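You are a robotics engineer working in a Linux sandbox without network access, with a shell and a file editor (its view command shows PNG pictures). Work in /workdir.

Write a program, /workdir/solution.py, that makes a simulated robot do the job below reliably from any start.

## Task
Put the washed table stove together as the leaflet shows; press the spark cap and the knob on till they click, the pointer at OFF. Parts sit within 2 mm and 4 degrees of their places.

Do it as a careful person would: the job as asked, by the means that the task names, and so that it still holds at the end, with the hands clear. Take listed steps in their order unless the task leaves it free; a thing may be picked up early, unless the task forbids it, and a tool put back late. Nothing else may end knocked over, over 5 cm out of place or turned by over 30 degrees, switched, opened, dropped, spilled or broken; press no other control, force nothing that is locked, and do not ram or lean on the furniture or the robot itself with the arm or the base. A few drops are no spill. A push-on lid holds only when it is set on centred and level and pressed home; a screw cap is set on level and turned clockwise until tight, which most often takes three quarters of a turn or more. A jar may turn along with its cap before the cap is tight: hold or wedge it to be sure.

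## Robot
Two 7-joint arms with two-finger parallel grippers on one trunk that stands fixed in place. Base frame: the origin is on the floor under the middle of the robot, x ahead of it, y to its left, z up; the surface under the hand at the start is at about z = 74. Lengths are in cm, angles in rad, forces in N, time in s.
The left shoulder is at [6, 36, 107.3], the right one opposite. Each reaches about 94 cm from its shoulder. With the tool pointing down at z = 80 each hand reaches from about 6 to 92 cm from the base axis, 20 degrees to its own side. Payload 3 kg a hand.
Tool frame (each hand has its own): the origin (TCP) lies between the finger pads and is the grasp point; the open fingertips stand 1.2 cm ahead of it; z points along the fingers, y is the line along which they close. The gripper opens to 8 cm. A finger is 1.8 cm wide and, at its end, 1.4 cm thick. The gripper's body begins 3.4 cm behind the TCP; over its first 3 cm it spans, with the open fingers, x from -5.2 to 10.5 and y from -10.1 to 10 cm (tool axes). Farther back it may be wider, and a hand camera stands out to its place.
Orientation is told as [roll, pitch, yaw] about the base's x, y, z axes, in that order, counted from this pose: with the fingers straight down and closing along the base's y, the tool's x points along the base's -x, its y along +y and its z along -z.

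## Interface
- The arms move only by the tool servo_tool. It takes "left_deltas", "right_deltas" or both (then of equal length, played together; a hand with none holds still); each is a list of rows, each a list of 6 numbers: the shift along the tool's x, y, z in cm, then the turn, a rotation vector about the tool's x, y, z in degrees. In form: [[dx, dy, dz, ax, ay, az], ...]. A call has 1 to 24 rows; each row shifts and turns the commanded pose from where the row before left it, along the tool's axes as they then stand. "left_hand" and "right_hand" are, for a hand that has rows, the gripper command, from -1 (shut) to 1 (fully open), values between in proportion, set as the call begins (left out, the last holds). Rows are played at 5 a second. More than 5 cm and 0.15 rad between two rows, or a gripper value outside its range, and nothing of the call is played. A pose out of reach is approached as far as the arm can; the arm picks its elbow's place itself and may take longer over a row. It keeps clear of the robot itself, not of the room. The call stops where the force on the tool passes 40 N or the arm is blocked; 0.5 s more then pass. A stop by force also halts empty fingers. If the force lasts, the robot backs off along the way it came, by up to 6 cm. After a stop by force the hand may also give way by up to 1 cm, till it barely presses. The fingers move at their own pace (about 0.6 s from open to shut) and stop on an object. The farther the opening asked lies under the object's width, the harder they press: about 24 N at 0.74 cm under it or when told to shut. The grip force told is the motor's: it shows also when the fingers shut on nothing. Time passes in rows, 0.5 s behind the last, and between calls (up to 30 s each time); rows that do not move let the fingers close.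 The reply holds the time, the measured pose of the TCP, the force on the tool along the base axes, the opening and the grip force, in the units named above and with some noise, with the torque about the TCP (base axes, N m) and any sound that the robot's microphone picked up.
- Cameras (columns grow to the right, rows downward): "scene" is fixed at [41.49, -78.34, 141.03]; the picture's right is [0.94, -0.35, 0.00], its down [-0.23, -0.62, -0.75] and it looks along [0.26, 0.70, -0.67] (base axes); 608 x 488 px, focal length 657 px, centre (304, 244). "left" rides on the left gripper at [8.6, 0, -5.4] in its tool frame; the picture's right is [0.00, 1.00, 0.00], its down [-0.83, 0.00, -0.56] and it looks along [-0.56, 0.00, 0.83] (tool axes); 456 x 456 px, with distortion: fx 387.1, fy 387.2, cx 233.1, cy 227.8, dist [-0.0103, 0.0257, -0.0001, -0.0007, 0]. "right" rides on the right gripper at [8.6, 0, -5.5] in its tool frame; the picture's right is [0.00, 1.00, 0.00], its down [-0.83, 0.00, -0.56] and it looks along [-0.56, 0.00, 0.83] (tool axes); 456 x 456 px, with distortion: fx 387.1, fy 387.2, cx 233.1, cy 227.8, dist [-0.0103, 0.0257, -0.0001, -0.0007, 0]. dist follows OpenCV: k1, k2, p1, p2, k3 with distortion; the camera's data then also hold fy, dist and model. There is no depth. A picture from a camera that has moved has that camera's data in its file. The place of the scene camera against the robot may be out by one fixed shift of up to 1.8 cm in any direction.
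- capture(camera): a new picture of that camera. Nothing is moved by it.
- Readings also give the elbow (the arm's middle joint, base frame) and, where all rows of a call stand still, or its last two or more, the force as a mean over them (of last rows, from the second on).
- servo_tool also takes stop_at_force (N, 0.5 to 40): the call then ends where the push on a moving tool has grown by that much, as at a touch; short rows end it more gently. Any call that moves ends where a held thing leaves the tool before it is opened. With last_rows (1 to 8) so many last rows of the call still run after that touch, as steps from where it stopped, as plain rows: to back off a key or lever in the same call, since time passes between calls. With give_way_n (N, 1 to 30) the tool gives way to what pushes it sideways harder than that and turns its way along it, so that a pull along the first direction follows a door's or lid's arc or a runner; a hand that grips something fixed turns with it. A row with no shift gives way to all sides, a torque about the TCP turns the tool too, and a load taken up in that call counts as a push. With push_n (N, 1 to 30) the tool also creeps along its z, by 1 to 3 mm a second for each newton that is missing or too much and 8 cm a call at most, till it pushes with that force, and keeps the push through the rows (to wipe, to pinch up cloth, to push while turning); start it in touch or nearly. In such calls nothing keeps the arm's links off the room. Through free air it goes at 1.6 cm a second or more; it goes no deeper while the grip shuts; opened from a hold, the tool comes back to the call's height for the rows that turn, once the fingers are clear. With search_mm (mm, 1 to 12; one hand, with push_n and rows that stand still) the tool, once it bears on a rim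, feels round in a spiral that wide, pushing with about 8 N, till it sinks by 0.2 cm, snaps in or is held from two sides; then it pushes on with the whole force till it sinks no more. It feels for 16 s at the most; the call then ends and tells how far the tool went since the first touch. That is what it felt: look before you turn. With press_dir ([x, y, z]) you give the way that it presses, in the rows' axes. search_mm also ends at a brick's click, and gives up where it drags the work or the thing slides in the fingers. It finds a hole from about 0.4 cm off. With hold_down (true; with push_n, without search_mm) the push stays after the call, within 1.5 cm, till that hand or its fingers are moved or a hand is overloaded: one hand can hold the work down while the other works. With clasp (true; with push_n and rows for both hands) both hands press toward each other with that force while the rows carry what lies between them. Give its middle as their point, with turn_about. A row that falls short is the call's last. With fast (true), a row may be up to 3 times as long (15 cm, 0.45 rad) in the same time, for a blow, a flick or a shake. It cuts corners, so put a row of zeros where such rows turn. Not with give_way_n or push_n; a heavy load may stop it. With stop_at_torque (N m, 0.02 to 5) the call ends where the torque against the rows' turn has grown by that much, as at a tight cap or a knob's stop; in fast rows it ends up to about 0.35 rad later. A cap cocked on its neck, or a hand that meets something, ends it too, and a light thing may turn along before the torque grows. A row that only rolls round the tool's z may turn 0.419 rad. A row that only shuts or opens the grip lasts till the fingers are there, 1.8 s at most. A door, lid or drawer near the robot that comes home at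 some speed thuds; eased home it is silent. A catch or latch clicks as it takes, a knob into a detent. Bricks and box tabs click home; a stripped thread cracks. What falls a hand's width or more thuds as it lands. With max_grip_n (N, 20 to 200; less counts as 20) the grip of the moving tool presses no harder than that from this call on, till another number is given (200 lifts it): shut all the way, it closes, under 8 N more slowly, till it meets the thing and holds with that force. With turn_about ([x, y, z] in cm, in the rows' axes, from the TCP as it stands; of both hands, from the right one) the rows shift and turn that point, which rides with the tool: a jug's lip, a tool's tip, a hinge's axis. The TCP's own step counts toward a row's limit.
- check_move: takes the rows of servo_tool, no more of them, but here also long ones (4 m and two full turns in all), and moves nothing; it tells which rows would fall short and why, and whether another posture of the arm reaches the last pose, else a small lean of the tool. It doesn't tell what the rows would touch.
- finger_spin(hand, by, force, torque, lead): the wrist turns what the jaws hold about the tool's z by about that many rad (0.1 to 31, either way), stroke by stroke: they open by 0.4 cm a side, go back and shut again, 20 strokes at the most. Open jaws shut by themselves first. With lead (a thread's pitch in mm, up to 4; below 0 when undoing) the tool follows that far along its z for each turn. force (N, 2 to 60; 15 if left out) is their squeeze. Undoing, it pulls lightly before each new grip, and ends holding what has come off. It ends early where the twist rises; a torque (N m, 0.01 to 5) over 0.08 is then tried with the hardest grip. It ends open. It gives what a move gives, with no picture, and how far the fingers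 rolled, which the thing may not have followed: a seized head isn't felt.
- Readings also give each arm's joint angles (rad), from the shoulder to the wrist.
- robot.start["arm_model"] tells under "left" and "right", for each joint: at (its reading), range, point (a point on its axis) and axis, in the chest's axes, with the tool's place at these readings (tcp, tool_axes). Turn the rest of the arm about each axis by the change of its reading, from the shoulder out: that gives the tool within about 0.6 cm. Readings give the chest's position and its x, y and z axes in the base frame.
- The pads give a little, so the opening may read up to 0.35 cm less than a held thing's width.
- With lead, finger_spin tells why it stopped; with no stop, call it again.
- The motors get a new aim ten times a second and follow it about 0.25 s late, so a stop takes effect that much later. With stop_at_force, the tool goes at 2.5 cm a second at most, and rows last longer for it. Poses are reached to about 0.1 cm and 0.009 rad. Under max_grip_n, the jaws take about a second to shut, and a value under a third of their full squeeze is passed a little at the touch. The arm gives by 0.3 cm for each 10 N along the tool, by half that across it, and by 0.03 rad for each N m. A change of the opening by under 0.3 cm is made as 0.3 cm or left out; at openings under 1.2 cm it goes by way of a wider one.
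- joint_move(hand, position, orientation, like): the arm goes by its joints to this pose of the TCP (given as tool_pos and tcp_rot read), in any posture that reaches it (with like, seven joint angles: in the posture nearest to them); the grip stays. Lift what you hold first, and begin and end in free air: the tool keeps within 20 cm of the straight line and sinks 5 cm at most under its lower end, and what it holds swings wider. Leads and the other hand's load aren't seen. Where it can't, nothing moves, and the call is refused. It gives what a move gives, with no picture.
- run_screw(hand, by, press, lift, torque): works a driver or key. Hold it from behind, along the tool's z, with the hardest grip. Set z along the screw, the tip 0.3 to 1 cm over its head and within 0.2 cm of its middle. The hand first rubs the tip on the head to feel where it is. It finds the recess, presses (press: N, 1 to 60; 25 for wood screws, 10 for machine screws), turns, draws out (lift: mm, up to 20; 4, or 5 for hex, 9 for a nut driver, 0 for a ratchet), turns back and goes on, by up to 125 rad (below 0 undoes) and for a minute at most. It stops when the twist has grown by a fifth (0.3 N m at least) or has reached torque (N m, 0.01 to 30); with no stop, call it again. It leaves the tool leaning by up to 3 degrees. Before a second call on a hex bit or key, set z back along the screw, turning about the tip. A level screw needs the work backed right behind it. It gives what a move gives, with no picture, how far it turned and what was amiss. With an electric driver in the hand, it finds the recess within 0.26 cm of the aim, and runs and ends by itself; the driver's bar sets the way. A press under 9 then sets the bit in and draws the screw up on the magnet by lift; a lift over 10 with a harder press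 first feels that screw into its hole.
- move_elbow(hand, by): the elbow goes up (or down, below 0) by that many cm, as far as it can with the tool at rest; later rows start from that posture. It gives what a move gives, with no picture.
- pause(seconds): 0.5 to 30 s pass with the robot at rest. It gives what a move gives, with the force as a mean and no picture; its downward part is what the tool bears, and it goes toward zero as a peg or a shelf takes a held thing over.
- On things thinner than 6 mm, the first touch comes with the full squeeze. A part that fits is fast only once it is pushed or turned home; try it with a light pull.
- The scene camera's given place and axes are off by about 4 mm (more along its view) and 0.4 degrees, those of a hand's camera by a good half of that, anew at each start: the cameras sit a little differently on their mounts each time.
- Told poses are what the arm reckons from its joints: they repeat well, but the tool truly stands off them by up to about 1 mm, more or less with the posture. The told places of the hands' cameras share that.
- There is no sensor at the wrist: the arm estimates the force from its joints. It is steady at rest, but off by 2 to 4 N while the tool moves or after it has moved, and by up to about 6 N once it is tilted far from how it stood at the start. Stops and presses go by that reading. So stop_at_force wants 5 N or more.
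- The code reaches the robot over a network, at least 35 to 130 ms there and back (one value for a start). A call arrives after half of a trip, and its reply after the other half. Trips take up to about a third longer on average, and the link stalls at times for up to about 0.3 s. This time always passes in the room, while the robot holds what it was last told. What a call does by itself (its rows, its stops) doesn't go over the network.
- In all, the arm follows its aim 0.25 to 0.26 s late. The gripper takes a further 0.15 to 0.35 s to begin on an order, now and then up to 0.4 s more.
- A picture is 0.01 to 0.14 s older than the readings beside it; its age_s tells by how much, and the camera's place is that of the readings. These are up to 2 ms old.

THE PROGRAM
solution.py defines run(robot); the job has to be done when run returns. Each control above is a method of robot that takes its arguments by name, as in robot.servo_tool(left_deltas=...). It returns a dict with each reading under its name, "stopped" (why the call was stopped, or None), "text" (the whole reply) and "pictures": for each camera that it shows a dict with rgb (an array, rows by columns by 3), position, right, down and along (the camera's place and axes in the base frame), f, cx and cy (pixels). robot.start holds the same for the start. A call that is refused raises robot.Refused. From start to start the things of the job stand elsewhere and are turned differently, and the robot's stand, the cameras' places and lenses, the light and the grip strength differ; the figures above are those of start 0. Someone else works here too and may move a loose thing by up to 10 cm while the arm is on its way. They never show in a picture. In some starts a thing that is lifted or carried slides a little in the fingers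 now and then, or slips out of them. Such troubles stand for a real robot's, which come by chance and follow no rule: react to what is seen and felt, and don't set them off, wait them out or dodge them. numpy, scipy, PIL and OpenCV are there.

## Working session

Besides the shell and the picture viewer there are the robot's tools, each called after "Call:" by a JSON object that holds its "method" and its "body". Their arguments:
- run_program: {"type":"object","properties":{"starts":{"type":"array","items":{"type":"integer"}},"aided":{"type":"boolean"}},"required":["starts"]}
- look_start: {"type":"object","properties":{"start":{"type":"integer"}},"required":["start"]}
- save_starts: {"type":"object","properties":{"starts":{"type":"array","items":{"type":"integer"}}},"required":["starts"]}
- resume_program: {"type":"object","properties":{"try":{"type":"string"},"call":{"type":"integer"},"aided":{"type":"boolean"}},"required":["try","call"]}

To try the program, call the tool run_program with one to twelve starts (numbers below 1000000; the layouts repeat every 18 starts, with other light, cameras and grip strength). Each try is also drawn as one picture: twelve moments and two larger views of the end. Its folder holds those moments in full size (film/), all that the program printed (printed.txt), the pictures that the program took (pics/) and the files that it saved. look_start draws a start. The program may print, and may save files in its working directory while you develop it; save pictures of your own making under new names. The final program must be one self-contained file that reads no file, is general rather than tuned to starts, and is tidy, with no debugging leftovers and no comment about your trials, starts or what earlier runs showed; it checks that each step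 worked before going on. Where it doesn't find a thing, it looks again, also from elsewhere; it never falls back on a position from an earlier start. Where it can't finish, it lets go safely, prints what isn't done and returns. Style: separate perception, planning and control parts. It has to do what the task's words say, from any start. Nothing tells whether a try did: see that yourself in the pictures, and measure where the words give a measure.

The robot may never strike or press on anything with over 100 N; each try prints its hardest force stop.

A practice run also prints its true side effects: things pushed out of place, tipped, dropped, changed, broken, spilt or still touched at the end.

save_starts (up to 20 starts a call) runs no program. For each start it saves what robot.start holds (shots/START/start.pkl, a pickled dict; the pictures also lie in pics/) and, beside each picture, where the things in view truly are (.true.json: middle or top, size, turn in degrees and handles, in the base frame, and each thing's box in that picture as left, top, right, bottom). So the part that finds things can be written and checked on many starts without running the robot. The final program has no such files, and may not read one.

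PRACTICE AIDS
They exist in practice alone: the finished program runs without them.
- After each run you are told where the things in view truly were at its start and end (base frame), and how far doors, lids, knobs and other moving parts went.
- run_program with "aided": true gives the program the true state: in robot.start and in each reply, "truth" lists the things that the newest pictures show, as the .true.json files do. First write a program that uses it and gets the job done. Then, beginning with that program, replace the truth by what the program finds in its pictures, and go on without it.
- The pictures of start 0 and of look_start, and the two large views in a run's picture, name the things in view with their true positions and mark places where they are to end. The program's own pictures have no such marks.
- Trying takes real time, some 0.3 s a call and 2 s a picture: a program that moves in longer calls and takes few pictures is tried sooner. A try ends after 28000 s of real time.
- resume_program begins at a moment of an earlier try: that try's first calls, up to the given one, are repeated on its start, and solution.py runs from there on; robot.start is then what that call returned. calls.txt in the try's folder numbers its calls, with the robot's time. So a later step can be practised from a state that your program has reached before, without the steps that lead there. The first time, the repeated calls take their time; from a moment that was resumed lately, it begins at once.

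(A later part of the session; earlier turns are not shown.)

```bash
cd /workdir && cat src/c_perception.py
```

```text
# ======================================================================================
# Perception
# ======================================================================================

# How far a fit may stray from its first guess: three shifts, then three turns.
SLIDING = np.array([0.5, 0.5, 0, 0, 0, 0.1])
LOOSE = np.array([0.5, 0.5, 0.5, 0.1, 0.1, 0.1])
BORNE_OUT = 0.4


def camera_pose(data):
    left, _, right = np.linalg.svd(np.array([data["right"], data["down"], data["along"]], float).T)
    return pose_of(data["position"], left @ right)


def sample(image, pixels):
    """The image's values at pixel positions of any array shape."""
    flat = np.asarray(pixels, np.float32).reshape(-1, 2)
    rows = np.vstack([flat, np.zeros((-len(flat) % 512, 2), np.float32)]).reshape(-1, 512, 2)
    values = cv2.remap(image, rows, None, cv2.INTER_LINEAR, borderMode=cv2.BORDER_CONSTANT)
    return values.reshape(-1, *image.shape[2:])[:len(flat)].reshape(*pixels.shape[:-1], *image.shape[2:])


def edge_field(tones, faint):
    """For each pixel, the doubled angle of the edge through it, as a vector no longer than 1."""
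    gx, gy = (cv2.Scharr(tones, -1, *order, scale=1 / 16) for order in ((1, 0), (0, 1)))
    xx, yy, xy = (gx * gx).sum(2), (gy * gy).sum(2), (gx * gy).sum(2)
    return np.dstack([xx - yy, 2 * xy]) / (xx + yy + faint ** 2)[..., None]


class Picture:
    """A hand camera's picture, with the pose of the hand that took it."""

    def __init__(self, data, tool, opening, mount_error):
        self.lens = np.array([[data["f"], 0, data["cx"]], [0, data.get("fy", data["f"]), data["cy"]]])
        self.distortion = data.get("dist", np.zeros(5))
        self.tool, self.told = tool, camera_pose(data)
        self.camera = self.told @ mount_error
        self.tones = cv2.GaussianBlur(np.log(data["rgb"].astype(np.float32) + 25), (0, 0), 0.7)
        self.open_view = self._beside_fingers(opening)
        self.field = edge_field(self.tones, 0.08) * self.open_view[..., None]

    def _beside_fingers(self, opening):
        mask = np.zeros(self.tones.shape[:2], np.float32)
        mask[4:-4, 4:-4] = 1
        for side in (-1, 1):
            for levels in (((1.3, 0, 1.45), (-0.9, 0, 1.7)), ((-0.9, 0, 1.7), (-3.0, 0.8, 2.7))):
                corners = [(x, side * (opening / 2 + y), z) for z, *span in levels for y in span for x in (-1, 1)]
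                hull = cv2.convexHull(self.project(carry(self.tool, corners)).astype(np.int32))
                cv2.fillConvexPoly(mask, hull, 0)
        return cv2.erode(mask, np.ones((5, 5), np.uint8))

    def within(self, frame):
        """The same picture with its poses told in another frame."""
        view = copy.copy(self)
        view.camera, view.tool = inverse(frame) @ self.camera, inverse(frame) @ self.tool
        return view

    @property
    def eye(self):
        return self.camera[:3, 3]

    def project(self, points, camera=None):
        local = carry(inverse(self.camera if camera is None else camera), points)
        depth = np.maximum(local[..., 2], 1e-3)
        x, y = np.clip(local[..., 0] / depth, -3, 3), np.clip(local[..., 1] / depth, -3, 3)
        k1, k2, p1, p2, k3 = self.distortion
        r2 = x * x + y * y
        radial = 1 + r2 * (k1 + r2 * (k2 + r2 * k3))
        return np.stack([x * radial + 2 * p1 * x * y + p2 * (r2 + 2 * x * x),
                         y * radial + 2 * p2 * x * y + p1 * (r2 + 2 * y * y), np.ones_like(x)], -1) @ self.lens.T

    def normals(self, points, tangents):
        """Where edge points show, and the direction across the edge there."""
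        pixels = self.project(points)
        along = unit(self.project(points + 0.01 * tangents) - pixels)
        return pixels, along[..., ::-1] * (1, -1)

    def shows(self, points, others=()):
        """Which of the points are in view and hidden neither by the fingers nor by the others."""
        seen = sample(self.open_view, self.project(points)) > 0.99
        for shape, pose in others:
            if seen.any():
                seen[seen] = ~shape.hides(carry(inverse(pose), points[seen]), carry(inverse(pose), self.eye))
        return seen

    def outline(self, shape, pose, others=()):
        """The shape's edge points in view and their directions, in the shape's frame."""
        points, tangents = shape.outline(carry(inverse(pose), self.eye))
        seen = self.shows(carry(pose, points), others)
        return points[seen], tangents[seen]

    def nearest_edges(self, pixels, normals, reach):
        """For each pixel, how far along its normal an edge lies, and how clear that edge is."""
        steps = np.arange(-reach - 1, reach + 1.01, 0.5)
        along = normals[:, ::-1] * (1, -1)
        profile = sum(sample(self.tones, (pixels + aside * along)[:, None] + steps[:, None] * normals[:, None])
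                      for aside in (-1, 0, 1)) / 3
        slope = np.linalg.norm(profile[:, 2:] - profile[:, :-2], axis=-1)
        before, middle, after, steps = slope[:, :-2], slope[:, 1:-1], slope[:, 2:], steps[2:-2]
        merit = (middle >= before) * (middle > after) * np.sqrt(middle) * np.exp(-1.4 * (steps / reach) ** 2)
        best = np.arange(len(pixels)), merit.argmax(1)
        bend = np.minimum(before[best] - 2 * middle[best] + after[best], -1e-6)
        offsets = steps[best[1]] + np.clip(0.25 * (before[best] - after[best]) / bend, -0.25, 0.25)
        return offsets, np.clip((middle[best] - 0.025) / 0.075, 0, 1) * (merit[best] > 0)


@dataclass
class Fit:
    pose: np.ndarray
    backing: float  # the share of the shape's edges in view that the pictures bear out
    count: int      # how many edge points were in view


def agreement(shape, poses, pictures, others=()):
    """How well the pictures' edges run along the shape's at each pose; the first decides what is in view."""
    poses, total, count = np.array(poses), 0, 0
    turns = poses[:, :3, :3].transpose(0, 2, 1)
    for picture in pictures:
        points, tangents = picture.outline(shape, poses[0], others)
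        if len(points):
            pixels, normals = picture.normals(points @ turns + poses[:, None, :3, 3], tangents @ turns)
            field, nx, ny = sample(picture.field, pixels), normals[..., 0], normals[..., 1]
            total = total + (field[..., 0] * (nx * nx - ny * ny) + field[..., 1] * 2 * nx * ny).sum(1)
            count += len(points)
    return total / count if count else np.zeros(len(poses))


def edge_matches(shape, pose, pictures, others, reach):
    """Yields, picture by picture, edge points of the shape and the picture's edges nearest to them."""
    for picture in pictures:
        points, tangents = picture.outline(shape, pose, others)
        if len(points):
            pixels, normals = picture.normals(carry(pose, points), tangents @ pose[:3, :3].T)
            yield (picture, points, pixels, normals, *picture.nearest_edges(pixels, normals, reach))


def judge(shape, pose, pictures, others=()):
    votes = [np.zeros(0)]
    for picture, _, pixels, normals, offsets, clarity in edge_matches(shape, pose, pictures, others, 3):
        field = unit(sample(picture.field, pixels + offsets[:, None] * normals))
        aligned = field[:, 0] * (normals[:, 0] ** 2 - normals[:, 1] ** 2) + field[:, 1] * 2 * normals.prod(1)
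        votes.append(np.sqrt(clarity) * np.clip(2 * aligned - 0.8, 0, 1) / (1 + offsets ** 4))
    votes = np.concatenate(votes)
    return Fit(pose, votes.sum() / max(len(votes), 20), len(votes))


def fit(shape, guess, pictures, freedom, others=(), reaches=(4, 3, 2, 1.5), mount_freedom=np.zeros(6)):
    """Moves the shape onto the pictures' edges. With mount_freedom, the pictures' cameras move too."""
    spread = np.concatenate([freedom, mount_freedom])
    free, state = np.flatnonzero(spread), np.zeros(12)
    cameras = {picture: picture.camera for picture in pictures}

    def misses(trial):
        pose, mount = nudged(guess, trial[:6]), pose_of(trial[6:9], trial[9:])
        gaps = [((picture.project(carry(pose, points), cameras[picture] @ mount) - pixels) * normals).sum(1) - offsets
                for picture, points, pixels, normals, offsets, _ in matches]
        return np.concatenate(gaps)

    for reach in reaches:
        matches = list(edge_matches(shape, nudged(guess, state[:6]), pictures, others, reach))
        if not matches:
            break
        clarity = np.concatenate([match[-1] for match in matches])
        for _ in range(2):
            gaps = misses(state)
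            slopes = np.stack([(misses(state + 1e-5 * np.eye(12)[i]) - gaps) / 1e-5 for i in free], 1)
            weighted = slopes.T * clarity / (1 + (gaps / (0.3 * reach)) ** 2)
            stiffness = 1 / spread[free] ** 2
            state[free] -= np.linalg.solve(weighted @ slopes + np.diag(stiffness),
                                           weighted @ gaps + stiffness * state[free])
        for picture in pictures:
            picture.camera = cameras[picture] @ pose_of(state[6:9], state[9:])
    return judge(shape, nudged(guess, state[:6]), pictures, others)


def offsets_within(*spans):
    """A grid of pose changes, the null change first; each span is a half range and a step, or None."""
    axes = [np.arange(-span[0], span[0] + 1e-6, span[1]) if span else [0] for span in spans]
    return np.array([[0] * 6, *itertools.product(*axes, *[[0]] * (6 - len(spans)))], float)


def locate(shape, guess, pictures, changes, freedom, others=(), tries=3):
    """The best fit among those begun at the guess and at the most promising changes of it."""
    poses = [nudged(guess, change) for change in changes]
    scores, fits = agreement(shape, poses, pictures, others), []
    best = 0
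    for _ in range(tries):
        fits.append(fit(shape, poses[best], pictures, freedom, others))
        near = np.linalg.norm((changes - changes[best]) * (1, 1, 1, 5, 5, 5), axis=1) < 0.25
        scores[near] = -1
        best = scores.argmax()
    return max(fits, key=lambda found: found.backing)


def calibrate(pictures, guess):
    """The stove's fit and the error in the camera's told place on the hand, from several views."""
    spread = np.array([0.5, 0.5, 0.02, 0.001, 0.001, 0.03, 0.25, 0.25, 0.4, 0.005, 0.005, 0.004])
    marks = np.array([(*place, 0.5) for place in (*SOCKETS, SPINDLE, SPARK_STEM, (0, 0))])
    sightings = []
    for picture in pictures:
        changes = offsets_within((1.35, 0.135), (1.35, 0.135), (1.2, 0.3))
        seen = locate(STOVE, guess, [picture], changes, LOOSE * (1, 1, 1, 0.1, 0.1, 0.3), tries=4)
        shown = picture.shows(carry(seen.pose, marks))
        sightings.append((picture, marks[shown], picture.project(carry(seen.pose, marks[shown]))))

    def misses(state):
        pose, mount = nudged(guess, state[:6]), pose_of(state[6:9], state[9:])
        gaps = [picture.project(carry(pose, points), picture.camera @ mount) - pixels
                for picture, points, pixels in sightings]
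        return np.concatenate([np.concatenate(gaps).ravel(), state / spread])

    state = least_squares(misses, np.zeros(12), loss="soft_l1", x_scale=spread).x
    for picture in pictures:
        picture.camera = picture.camera @ pose_of(state[6:9], state[9:])
    found = fit(STOVE, nudged(guess, state[:6]), pictures, spread[:6], (), (3, 2, 1.5, 1.5), spread[6:])
    return found, inverse(pictures[0].told) @ pictures[0].camera


class Plan:
    """A picture seen from straight above, in which level circles are searched."""
    CELL = 0.125

    def __init__(self, picture, low, high):
        self.picture, self.low, self.fields = picture, np.asarray(low, float), {}
        axes = [np.arange(start, end, self.CELL) for start, end in zip(low, high)]
        self.grid = np.stack(np.meshgrid(*axes), -1)

    def circle_scores(self, radius, height):
        """For each cell, how well a circle about it at that height is borne out."""
        level = round(height * 4) / 4
        if level not in self.fields:
            pixels = self.picture.project(np.dstack([self.grid, np.full(self.grid.shape[:2], level)]))
            seen = cv2.erode(sample(self.picture.open_view, pixels), np.ones((3, 3), np.uint8))
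            self.fields[level] = edge_field(sample(self.picture.tones, pixels), 0.06) * seen[..., None]
        size = int(radius / self.CELL) + 3
        y, x = np.mgrid[-size:size + 1, -size:size + 1]
        ring = np.exp(-0.5 * ((np.hypot(x, y) - radius / self.CELL) / 0.8) ** 2)
        kernels = ring / ring.sum() * np.array([np.cos(2 * np.arctan2(y, x)), np.sin(2 * np.arctan2(y, x))])
        return sum(cv2.filter2D(self.fields[level][..., i], -1, kernels[i], borderType=cv2.BORDER_CONSTANT)
                   for i in range(2))

    def peaks(self, scores, count, least):
        """The places and scores of the highest local maxima."""
        rows, columns = np.nonzero((scores >= cv2.dilate(scores, np.ones((9, 9), np.uint8))) & (scores > least))
        order = np.argsort(-scores[rows, columns])[:count]
        return [(self.grid[rows[i], columns[i]], scores[rows[i], columns[i]]) for i in order]


def ground_in_view(picture, height, distance=62):
    """The corners of the level area that the picture shows from near enough."""
    across = np.linspace(-0.6, 0.6, 9)
    rays = unit(np.array([(u, v, 1) for u in across for v in across])) @ picture.camera[:3, :3].T
    lengths = np.minimum((picture.eye[2] - height) / np.maximum(-rays[:, 2], 1e-3), distance)
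    ends = picture.eye[:2] + rays[:, :2] * lengths[:, None]
    return ends.min(0) - 1, ends.max(0) + 1


def find_stove(pictures, plate):
    """The stove, known by the square of its sockets; its controls face the robot."""
    guesses = []
    for picture in pictures:
        plan = Plan(picture, *ground_in_view(picture, plate))
        sockets = plan.circle_scores(0.9, plate + 0.25) + plan.circle_scores(0.55, plate + 0.25)
        places = [place for place, _ in plan.peaks(sockets, 14, 0.5)]
        for first, second in itertools.permutations(places, 2):
            side = second - first
            if abs(np.linalg.norm(side) - 11) < 0.6:
                middle = (first + second + side[::-1] * (-1, 1)) / 2
                guesses.append(pose_of((*middle, plate), (0, 0, wrapped(np.arctan2(side[1], side[0]), np.pi / 2))))
    guesses.sort(key=lambda guess: -agreement(STOVE, [guess], pictures)[0])
    fits = [fit(STOVE, guess, [picture], SLIDING + (0, 0, 0.5, 0, 0, 0))
            for guess in guesses[:6] for picture in pictures]
    return max(fits, key=lambda found: found.backing * min(found.count, 250), default=None)


def find_leaflet(pictures, stove):
    """The leaflet, known by the lines between its panels; it stands behind the stove."""
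    guess = stove @ pose_of((16, 0, -PLATE_HEIGHT))
    changes = offsets_within((7, 0.35), (21, 0.35))
    for _ in range(2):
        poses = [nudged(guess, change) for change in changes]
        guess = poses[agreement(LEAFLET, poses, pictures).argmax()]
        changes = offsets_within((0.9, 0.15), (0.6, 0.15), None, None, None, (0.09, 0.01))
    return judge(LEAFLET, guess, pictures)


def colour_fits(part, pose, picture):
    """Whether the part's top face has its colour, compared with what lies around it."""
    def tone(radius, height):
        points = carry(pose, circle(radius, height, 32))
        seen = picture.shows(points)
        values = sample(picture.tones, picture.project(points[seen])) if seen.sum() > 5 else np.zeros((1, 3))
        return np.median(values, axis=0), np.percentile(values, 75, axis=0)

    red, green, blue = face = tone(*part.face)[0]
    darker = (tone(part.radius + 1.2, 0)[1] - face).mean()
    colour = ("red" if red - green > 0.55 and green - blue < 0.3 else
              "brass" if red - blue > 0.5 else
              "blue" if blue - red > 0.35 else "plain")
    if part.colour == "black":
        return colour in ("plain", "blue") and darker > 0.25
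    return colour == part.colour or part.colour == "chrome" or (part.colour == "grey" and colour != "brass")


def pointer_of(pose, picture):
    """The knob's pose turned so that its x axis runs along the white pointer, and the pointer's contrast."""
    angles = np.radians(np.arange(0, 360, 0.5))
    spokes = np.stack([circle(radius, KNOB.height, len(angles)) for radius in np.linspace(0.8, 1.65, 8)])
    light = sample(picture.tones.mean(2), picture.project(carry(pose, spokes))).mean(0)
    stripe = light - np.maximum(np.roll(light, 40), np.roll(light, -40))
    peak = np.convolve(np.tile(stripe, 3), np.hanning(25), "same")[720:1440].argmax()
    near = (peak + np.arange(-30, 31)) % 720
    weights = np.maximum(light[near] - (light[peak] - 0.6 * max(stripe[peak], 0.01)), 0)
    angle = angles[peak] + np.radians(0.5) * (np.arange(-30, 31) @ weights) / weights.sum()
    return pose @ spin(angle), stripe[peak]


def part_freedom(part, freedom):
    return freedom * (1, 1, 1, 1, 1, part.period > 0)


def with_pointer(part, found, picture, freedom, others=()):
    """The knob's fit made anew along its pointer; any other part's fit as it is."""
    if part is not KNOB:
        return found
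    return fit(KNOB.shape, pointer_of(found.pose, picture)[0], [picture], freedom, others, (3, 2, 1.5))


def identify(part, place, picture, others):
    """The fit of the part standing about there, or None if the picture shows something else."""
    guess = pose_of(place)
    if not colour_fits(part, guess, picture):
        return None
    if part is SUPPORT:
        poses = [guess @ spin(angle) for angle in np.arange(0, part.period, 0.025)]
        guess = poses[agreement(part.shape, poses, [picture], others).argmax()]
    found = fit(part.shape, guess, [picture], part_freedom(part, SLIDING), others, (3, 2, 1.5))
    if part in (KNOB, DISC):
        as_knob = found if part is KNOB else fit(KNOB.shape, guess, [picture], SLIDING)
        if (pointer_of(as_knob.pose, picture)[1] > 0.25) != (part is KNOB):
            return None
    return with_pointer(part, found, picture, SLIDING, others)


def overlap(part, pose, other, other_pose):
    return np.linalg.norm(pose[:2, 3] - other_pose[:2, 3]) < part.radius + other.radius - 1


def find_parts(parts, pictures, floor, others, known):
    """The poses of those parts that stand on a level floor, clear of the known ones."""
    claims = []
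    for picture in pictures:
        plan = Plan(picture, *ground_in_view(picture, floor))
        for part in parts:
            scores = np.mean([plan.circle_scores(radius, floor + height) for radius, height in part.rims], axis=0)
            for place, _ in plan.peaks(scores, 6, 0.17):
                rim = circle(part.radius, floor + part.height / 2, 24) + (*place, 0)
                found = picture.shows(rim, others).mean() > 0.6 and identify(part, (*place, floor), picture, others)
                if found and found.backing > BORNE_OUT:
                    claims.append((part, found))
    # The plainest shapes also match pieces of the others, so they choose last.
    claims.sort(key=lambda claim: (claim[0] is BEZEL, claim[0] is DISC, -claim[1].backing))
    poses = {}
    for part, found in claims:
        if part not in poses and not any(overlap(part, found.pose, *taken) for taken in {**known, **poses}.items()):
            poses[part] = found.pose
    return poses


def sight_standing(part, guess, picture, others):
    """The part's pose in a near picture, if it stands within a finger's width of the guess."""
    turns = (0.06, 0.02) if part is SUPPORT else None
    changes = offsets_within((1.2, 0.15), (1.2, 0.15), None, None, None, turns)
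    freedom = part_freedom(part, SLIDING + (0, 0, 0.04, 0, 0, 0))
    found = with_pointer(part, locate(part.shape, guess, [picture], changes, freedom, others), picture, freedom, others)
    note("standing", part.name, found.pose[:3, 3], heading(found.pose), found.backing, found.count)
    return found.pose if found.backing > BORNE_OUT and colour_fits(part, found.pose, picture) else None


def sight_held(part, guess, picture):
    """The held part's pose in the tool's frame, or None if the picture does not show it there."""
    view = picture.within(picture.tool)
    found = fit(part.shape, guess, [view], part_freedom(part, np.array([0.1, 0.06, 0.03, 0.015, 0.02, 0.02])))
    changes = offsets_within((0.9, 0.15), None, (0.75, 0.15), None, (0.3, 0.06))
    slid = locate(part.shape, guess, [view], changes, part_freedom(part, LOOSE * (1, 0.2, 1, 0.5, 1, 0.3)))
    note("held", part.name, found.pose[:3, 3], turn_between(guess, found.pose), found.backing, found.count,
         "slid", slid.pose[:3, 3], turn_between(guess, slid.pose), slid.backing)
    if slid.backing > found.backing + 0.07:
        found = slid
    return found.pose if found.backing > 0.3 else None


def sight_stove(view, others):
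    """The stove's fit in a near picture that is told in the frame where the stove is expected."""
    return locate(STOVE, np.eye(4), [view], offsets_within((0.4, 0.1), (0.4, 0.1)),
                  np.array([0.05, 0.05, 0.02, 0, 0, 0.003]), others, tries=2)


def is_perched(part, pose):
    return pose[2, 3] - part.seat[2] > 0.28 or tilt_of(pose) > 0.06


def sight_seated(part, view, others):
    """The part's pose in the stove's frame, if it lies on or close to its seat."""
    changes = offsets_within((1.0, 0.2), (1.0, 0.2), (0.6, 0.2), (0.09, 0.09), (0.09, 0.09)) + (0, 0, 0.5, 0, 0, 0)
    freedom = part_freedom(part, LOOSE)
    anyhow = with_pointer(part, locate(part.shape, part.home, [view], changes, freedom, others, 4), view, freedom, others)
    changes = offsets_within((0.3, 0.075), (0.3, 0.075), None, None, None, (0.06, 0.02) if part.period else None)
    freedom = part_freedom(part, np.array([0.2, 0.2, 0.01, 0.002, 0.002, 0.05]))
    seated = with_pointer(part, locate(part.shape, part.home, [view], changes, freedom, others, 4), view, freedom, others)
    note("seated", part.name, seated.pose[:3, 3] - part.seat, heading(seated.pose), seated.backing, seated.count,
         "anyhow", anyhow.pose[:3, 3] - part.seat, tilt_of(anyhow.pose), anyhow.backing)
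    found = anyhow if is_perched(part, anyhow.pose) and anyhow.backing > seated.backing + 0.07 else seated
    return found.pose if found.backing > BORNE_OUT else None
```

```bash
cd /workdir && cat src/d_planning.py
```

```text
# ======================================================================================
# Planning
# ======================================================================================

FINGERS_DOWN = np.diag([-1.0, 1.0, -1.0, 1.0])
FINGERTIP = 1.2
FINGER = 1.35
CAMERA_PLACE, CAMERA_AXIS = np.array([8.6, 0, -5.45]), np.array([-0.56, 0, 0.83])
HAND_BOXES = np.array([
    [(-1.7, -10.2, -12.6), (1.7, 10.2, -3.4)],  # body
    [(-2.5, -6.0, -12.6), (2.5, 6.0, -3.4)],
    [(-5.2, -1.7, -12.6), (3.2, 1.7, -4.3)],
    [(2.0, -1.4, -10.5), (10.9, 1.4, -5.6)],    # camera
    [(7.0, -1.4, -6.0), (9.7, 1.4, -4.5)],
    [(-5.1, -2.2, -29.0), (5.1, 2.2, -10.0)],   # wrist
    [(-2.2, -5.1, -29.0), (2.2, 5.1, -10.0)],
    [(-4.0, -4.0, -29.0), (4.0, 4.0, -10.0)],
    [(-3.0, -9.0, -16.0), (3.0, 9.0, -10.0)],
])
LEAST_GAP = 0.45
HOVER, SEAT_HOVER = 2.8, 4.5
YAWS = np.arange(24) * np.pi / 12
DRAW = np.array([-8.0, 0, 0])


def hand_pose(position, yaw, lean=0.0, roll=0.0):
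    """At yaw 0 the camera is on the robot's side; a positive lean points the fingers away from it."""
    return shifted(spin(yaw) @ pose_of(turn=(roll, -lean, 0)) @ FINGERS_DOWN, position)


def finger_boxes(opening):
    return np.array([np.sort([(-0.95, side * opening / 2, back), (0.95, side * (opening / 2 + thick), front)], 0)
                     for side in (-1, 1)
                     for back, front, thick in ((-0.1, FINGERTIP, 1.4), (-1.4, -0.1, 1.95), (-3.4, -1.4, 2.5))])


def corners_of(boxes):
    return np.array([corner for low, high in boxes for corner in itertools.product(*zip(low, high))])


def box_gap(points, boxes):
    outside = np.maximum(np.maximum(boxes[:, None, 0] - points, points - boxes[:, None, 1]), 0)
    return np.sqrt((outside ** 2).sum(2).min(initial=100))


@functools.lru_cache(maxsize=32)
def skin_of(shape):
    return shape.skin(0.7)


class Room:
    """What the hands keep clear of. The fingers, but not the hand, may touch the thing that is handled."""

    def __init__(self, floor, wall, things, handled=()):
        self.floor, self.wall, self.things = floor, wall, things
        self.points, self.handled = (
            np.vstack([np.zeros((0, 3))] + [carry(pose, skin_of(shape)) for shape, pose in group])
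            for group in (things, handled))

    def handling(self, shape, pose):
        return Room(self.floor, self.wall, self.things, [(shape, pose)])

    def points_near(self, low, high):
        return self.points[((self.points > low - 3) & (self.points < high + 3)).all(1)]

    def part_gap(self, part, pose):
        """The distance of the drum that holds the part from the other things."""
        middle, size = pose[:3, 3], part.radius + part.height
        local = carry(inverse(pose), self.points_near(middle - size, middle + size))
        beside = np.maximum(np.hypot(local[:, 0], local[:, 1]) - part.radius, 0)
        beyond = np.maximum(np.maximum(-local[:, 2], local[:, 2] - part.height), 0)
        return np.hypot(beside, beyond).min(initial=10)

    def gap(self, tool, opening, load=None, landing=False):
        """The hand's distance from everything. Landing fingers may come as near as they like from above."""
        fingers = finger_boxes(opening)
        hand_corners, finger_corners = carry(tool, corners_of(HAND_BOXES)), carry(tool, corners_of(fingers))
        low, high = (end(np.vstack([hand_corners, finger_corners]), axis=0) for end in (np.min, np.max))
        near = self.points_near(low, high)
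        gaps = [self.wall - high[0], hand_corners[:, 2].min() - self.floor,
                box_gap(carry(inverse(tool), np.vstack([near, self.handled])), HAND_BOXES)]
        if landing:
            near = near[near[:, 2] > finger_corners[:, 2].min()]
        else:
            gaps.append(low[2] - self.floor)
        gaps.append((2 if landing else 1) * box_gap(carry(inverse(tool), near), fingers))
        if load:
            part, in_hand = load
            gaps += [self.part_gap(part, tool @ in_hand), (tool @ in_hand)[2, 3] - self.floor]
        return min(gaps)


@dataclass(frozen=True, eq=False)
class Reach:
    """What one arm can do: its wrist lies behind the tool and beside its axis."""
    shoulder: np.ndarray
    roll_range: tuple

    def bearing(self, position):
        return np.arctan2(position[1] - self.shoulder[1], position[0] - self.shoulder[0])

    def stretch(self, tool):
        axis = tool[:3, 2]
        towards = self.shoulder - (tool[:3, 3] - 20.7 * axis)
        return np.linalg.norm(towards - 8.8 * unit(towards - (towards @ axis) * axis))

    def attitude(self, tool):
        """The tool's tilt as a rotation vector, and its yaw as the wrist has to turn to get there."""
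        upright = tool @ FINGERS_DOWN
        tilt = unit(np.cross(UP, upright[:3, 2])) * tilt_of(upright)
        middle = self.bearing(tool[:3, 3]) + np.mean(self.roll_range)
        return tilt, middle + wrapped(heading(pose_of(turn=-tilt) @ upright) - middle)

    def effort(self, tool):
        """How awkward the pose is; infinite if it is out of reach."""
        tilt, yaw = self.attitude(tool)
        roll, stretch = yaw - self.bearing(tool[:3, 3]), self.stretch(tool)
        if stretch > 71.2 or not self.roll_range[0] + 0.2 < roll < self.roll_range[1] - 0.2:
            return np.inf
        return 0.25 * (abs(roll) + abs(yaw)) + 14 * np.linalg.norm(tilt) + 0.03 * stretch + 0.4 * max(stretch - 68, 0)

    def steps(self, start, end, stride, turn=0.135):
        """Poses at even steps from after the start up to the end."""
        (tilt, yaw), (end_tilt, end_yaw) = self.attitude(start), self.attitude(end)
        shift = end[:3, 3] - start[:3, 3]
        angle = np.hypot(end_yaw - yaw, np.linalg.norm(end_tilt - tilt)) * (1 + 0.3 * np.linalg.norm(end_tilt - tilt))
        count = int(max(np.linalg.norm(shift) / stride, angle / turn)) + 1
        return [shifted(pose_of(turn=tilt + share * (end_tilt - tilt)) @ hand_pose(0, yaw + share * (end_yaw - yaw)),
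                        start[:3, 3] + share * shift) for share in np.arange(1, count + 1) / count]


def easiest(options, penalty):
    """Of options given as (effort, choice), the one with the least effort plus penalty, and that sum."""
    best, least = None, np.inf
    for effort, choice in sorted(options, key=lambda option: option[0]):
        if effort >= least:
            break
        total = effort + penalty(choice)
        if total < least:
            best, least = choice, total
    return best, least


def crowding(room, tool, opening, rise):
    """A penalty for coming down onto the pose close to other things; infinite if the hand does not fit."""
    gap = room.gap(tool, opening, landing=True)
    for height in (rise / 2, rise):
        if gap > LEAST_GAP:
            gap = min(gap, room.gap(raised(tool, height), opening, landing=True))
    return np.inf if gap < LEAST_GAP else 3 * max(1 / gap - 0.5, 0)


def plan_view(reach, room, target, distance, attitudes, load=None):
    """A pose from which the camera looks at the target, at the first attitude that is free."""
    for attitude in attitudes:
        tool = hand_pose(0, *attitude)
        eye = target - distance * tool[:3, :3] @ CAMERA_AXIS
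        tool = shifted(tool, eye - tool[:3, :3] @ CAMERA_PLACE)
        if np.isfinite(reach.effort(tool)) and room.gap(tool, 8, load) > 2.5:
            return tool
    return None


def hover_height(part):
    return max(part.height - part.grip.tip, 0) + HOVER


def grasp_on(part, turn, lean, flank):
    """The tool's pose in the part's frame."""
    height = part.grip.tip + FINGERTIP * np.cos(lean) + 0.9 * abs(np.sin(lean))
    return spin(turn) @ hand_pose((0, flank * part.grip.offset, height), 0, lean)


def plan_setting(reach, room, part, in_hand, place):
    """The tool's pose for setting the held part down at a place, and the effort of it."""
    room = room.handling(part.shape, place)
    tools = [place @ spin(turn) @ inverse(in_hand) for turn in np.arange(0, 6.2, part.period or YAWS[1])]
    return easiest([(reach.effort(tool), tool) for tool in tools],
                   lambda tool: crowding(room, tool, max(part.grip.free, part.grip.width), SEAT_HOVER))


def lined_up(tool, in_hand, place, period):
    """The tool's pose, turned as little as may be, that brings the held part exactly to the place."""
    turn = heading(inverse(place) @ tool @ in_hand)
    return place @ spin(turn - wrapped(turn, period) if period else turn) @ inverse(in_hand)


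def plan_grasp(reaches, room, part, pose, place):
    """The arm and the grasp with which the part can be taken where it is and set down at the place."""
    turns = np.pi / 4 + np.arange(4) * np.pi / 2 if part is SUPPORT else YAWS
    leans = (0, 0.12, -0.12, 0.24, -0.24, 0.36) if part.grip.leans else (0,)
    grasps = [grasp_on(part, *choice) for choice in itertools.product(turns, leans, (1, -1)[:1 + (part is DISH)])]
    around = room.handling(part.shape, pose)

    def penalty(choice):
        side, grasp = choice
        taking = crowding(around, pose @ grasp, max(part.grip.ready, part.grip.width), hover_height(part))
        if not np.isfinite(taking):
            return taking
        return taking + plan_setting(reaches[side], room, part, inverse(grasp), place)[1] - 1.5

    return easiest([(reaches[side].effort(pose @ grasp) + 1.5, (side, grasp)) for side in reaches for grasp in grasps],
                   penalty)[0]


def plan_draw(reaches, room, part, pose):
    """The arm and the pose of its open hand with which one fingertip can draw the part toward the robot."""
    if min(room.part_gap(part, shifted(pose, share * DRAW)) for share in (0.25, 0.5, 0.75, 1)) < 0.3:
        return None
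    radius, height = part.touch
    spot, options = pose[:3, 3] + (-radius, 0, height), []
    for side, yaw, lean, finger in itertools.product(reaches, YAWS, (0, -0.45, -0.7, -0.9), (-4.6, 4.6)):
        tool = hand_pose(0, yaw, lean)
        tool = shifted(tool, spot - carry(tool, (0.9 * np.sign(lean), finger, FINGERTIP)))
        options.append((reaches[side].effort(tool), (side, tool)))
    return easiest(options, lambda choice: max(crowding(room, shifted(choice[1], share * DRAW), 8, HOVER)
                                               for share in (0, 0.5, 1)))[0]


def plan_touch(reach, room, part, pose):
    """The upright hand's pose, and its opening, with both fingertips resting on the part."""
    radius, height = part.touch
    opening = max(2 * radius - FINGER, 0)
    tools = [hand_pose(carry(pose, (0, 0, height)) + FINGERTIP * UP, yaw) for yaw in YAWS]
    options = [(reach.effort(tool) + 20 * radius * abs(tool[:3, 1] @ pose[:3, 2]), tool) for tool in tools]
    return easiest(options, lambda tool: crowding(room, raised(tool, 0.1), opening, HOVER))[0], opening


def plan_route(reach, room, start, end, opening, load=None):
    """Waypoints that lift the hand and take it across as low as is safe, and those that bring it in from there."""
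    def clear(waypoints, margin):
        return all(reach.stretch(pose) < 71.6 and room.gap(pose, opening, load) >= margin
                   for first, second in zip(waypoints, waypoints[1:])
                   for pose in reach.steps(first, second, max(2 * margin, 0.8)))

    def ways_out(pose, care):
        margin = care * min(0.8 * room.gap(pose, opening, load), 0.8)
        for back, aside in ((0, 0), (7, 0), (0, -5), (0, 5), (14, 0), (7, -7), (7, 7), (16, -7), (16, 7), (24, 0)):
            bend = shifted(pose, (0, aside, 0))
            way = [pose] + [bend] * bool(aside) + [shifted(bend, (-back, 0, 0))] * bool(back)
            if clear(way, margin):
                yield way, margin

    for care in (1, 0.4):
        pairs = itertools.product(ways_out(start, care), list(ways_out(end, care)))
        for (out, out_margin), (back, back_margin) in sorted(pairs, key=lambda pair: len(pair[0][0] + pair[1][0])):
            for lift in (0, 1.5, 3, 5, 7, 9, 12, 16):
                level = max(out[-1][2, 3], back[-1][2, 3]) + lift
                first, last = (raised(pose, level - pose[2, 3]) for pose in (out[-1], back[-1]))
                if clear([first, last], 0.5 + 0.8 * care) and clear([out[-1], first], out_margin) \
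                        and clear([back[-1], last], back_margin):
                    return out[1:] + [first, last], back[::-1]
    return None
```

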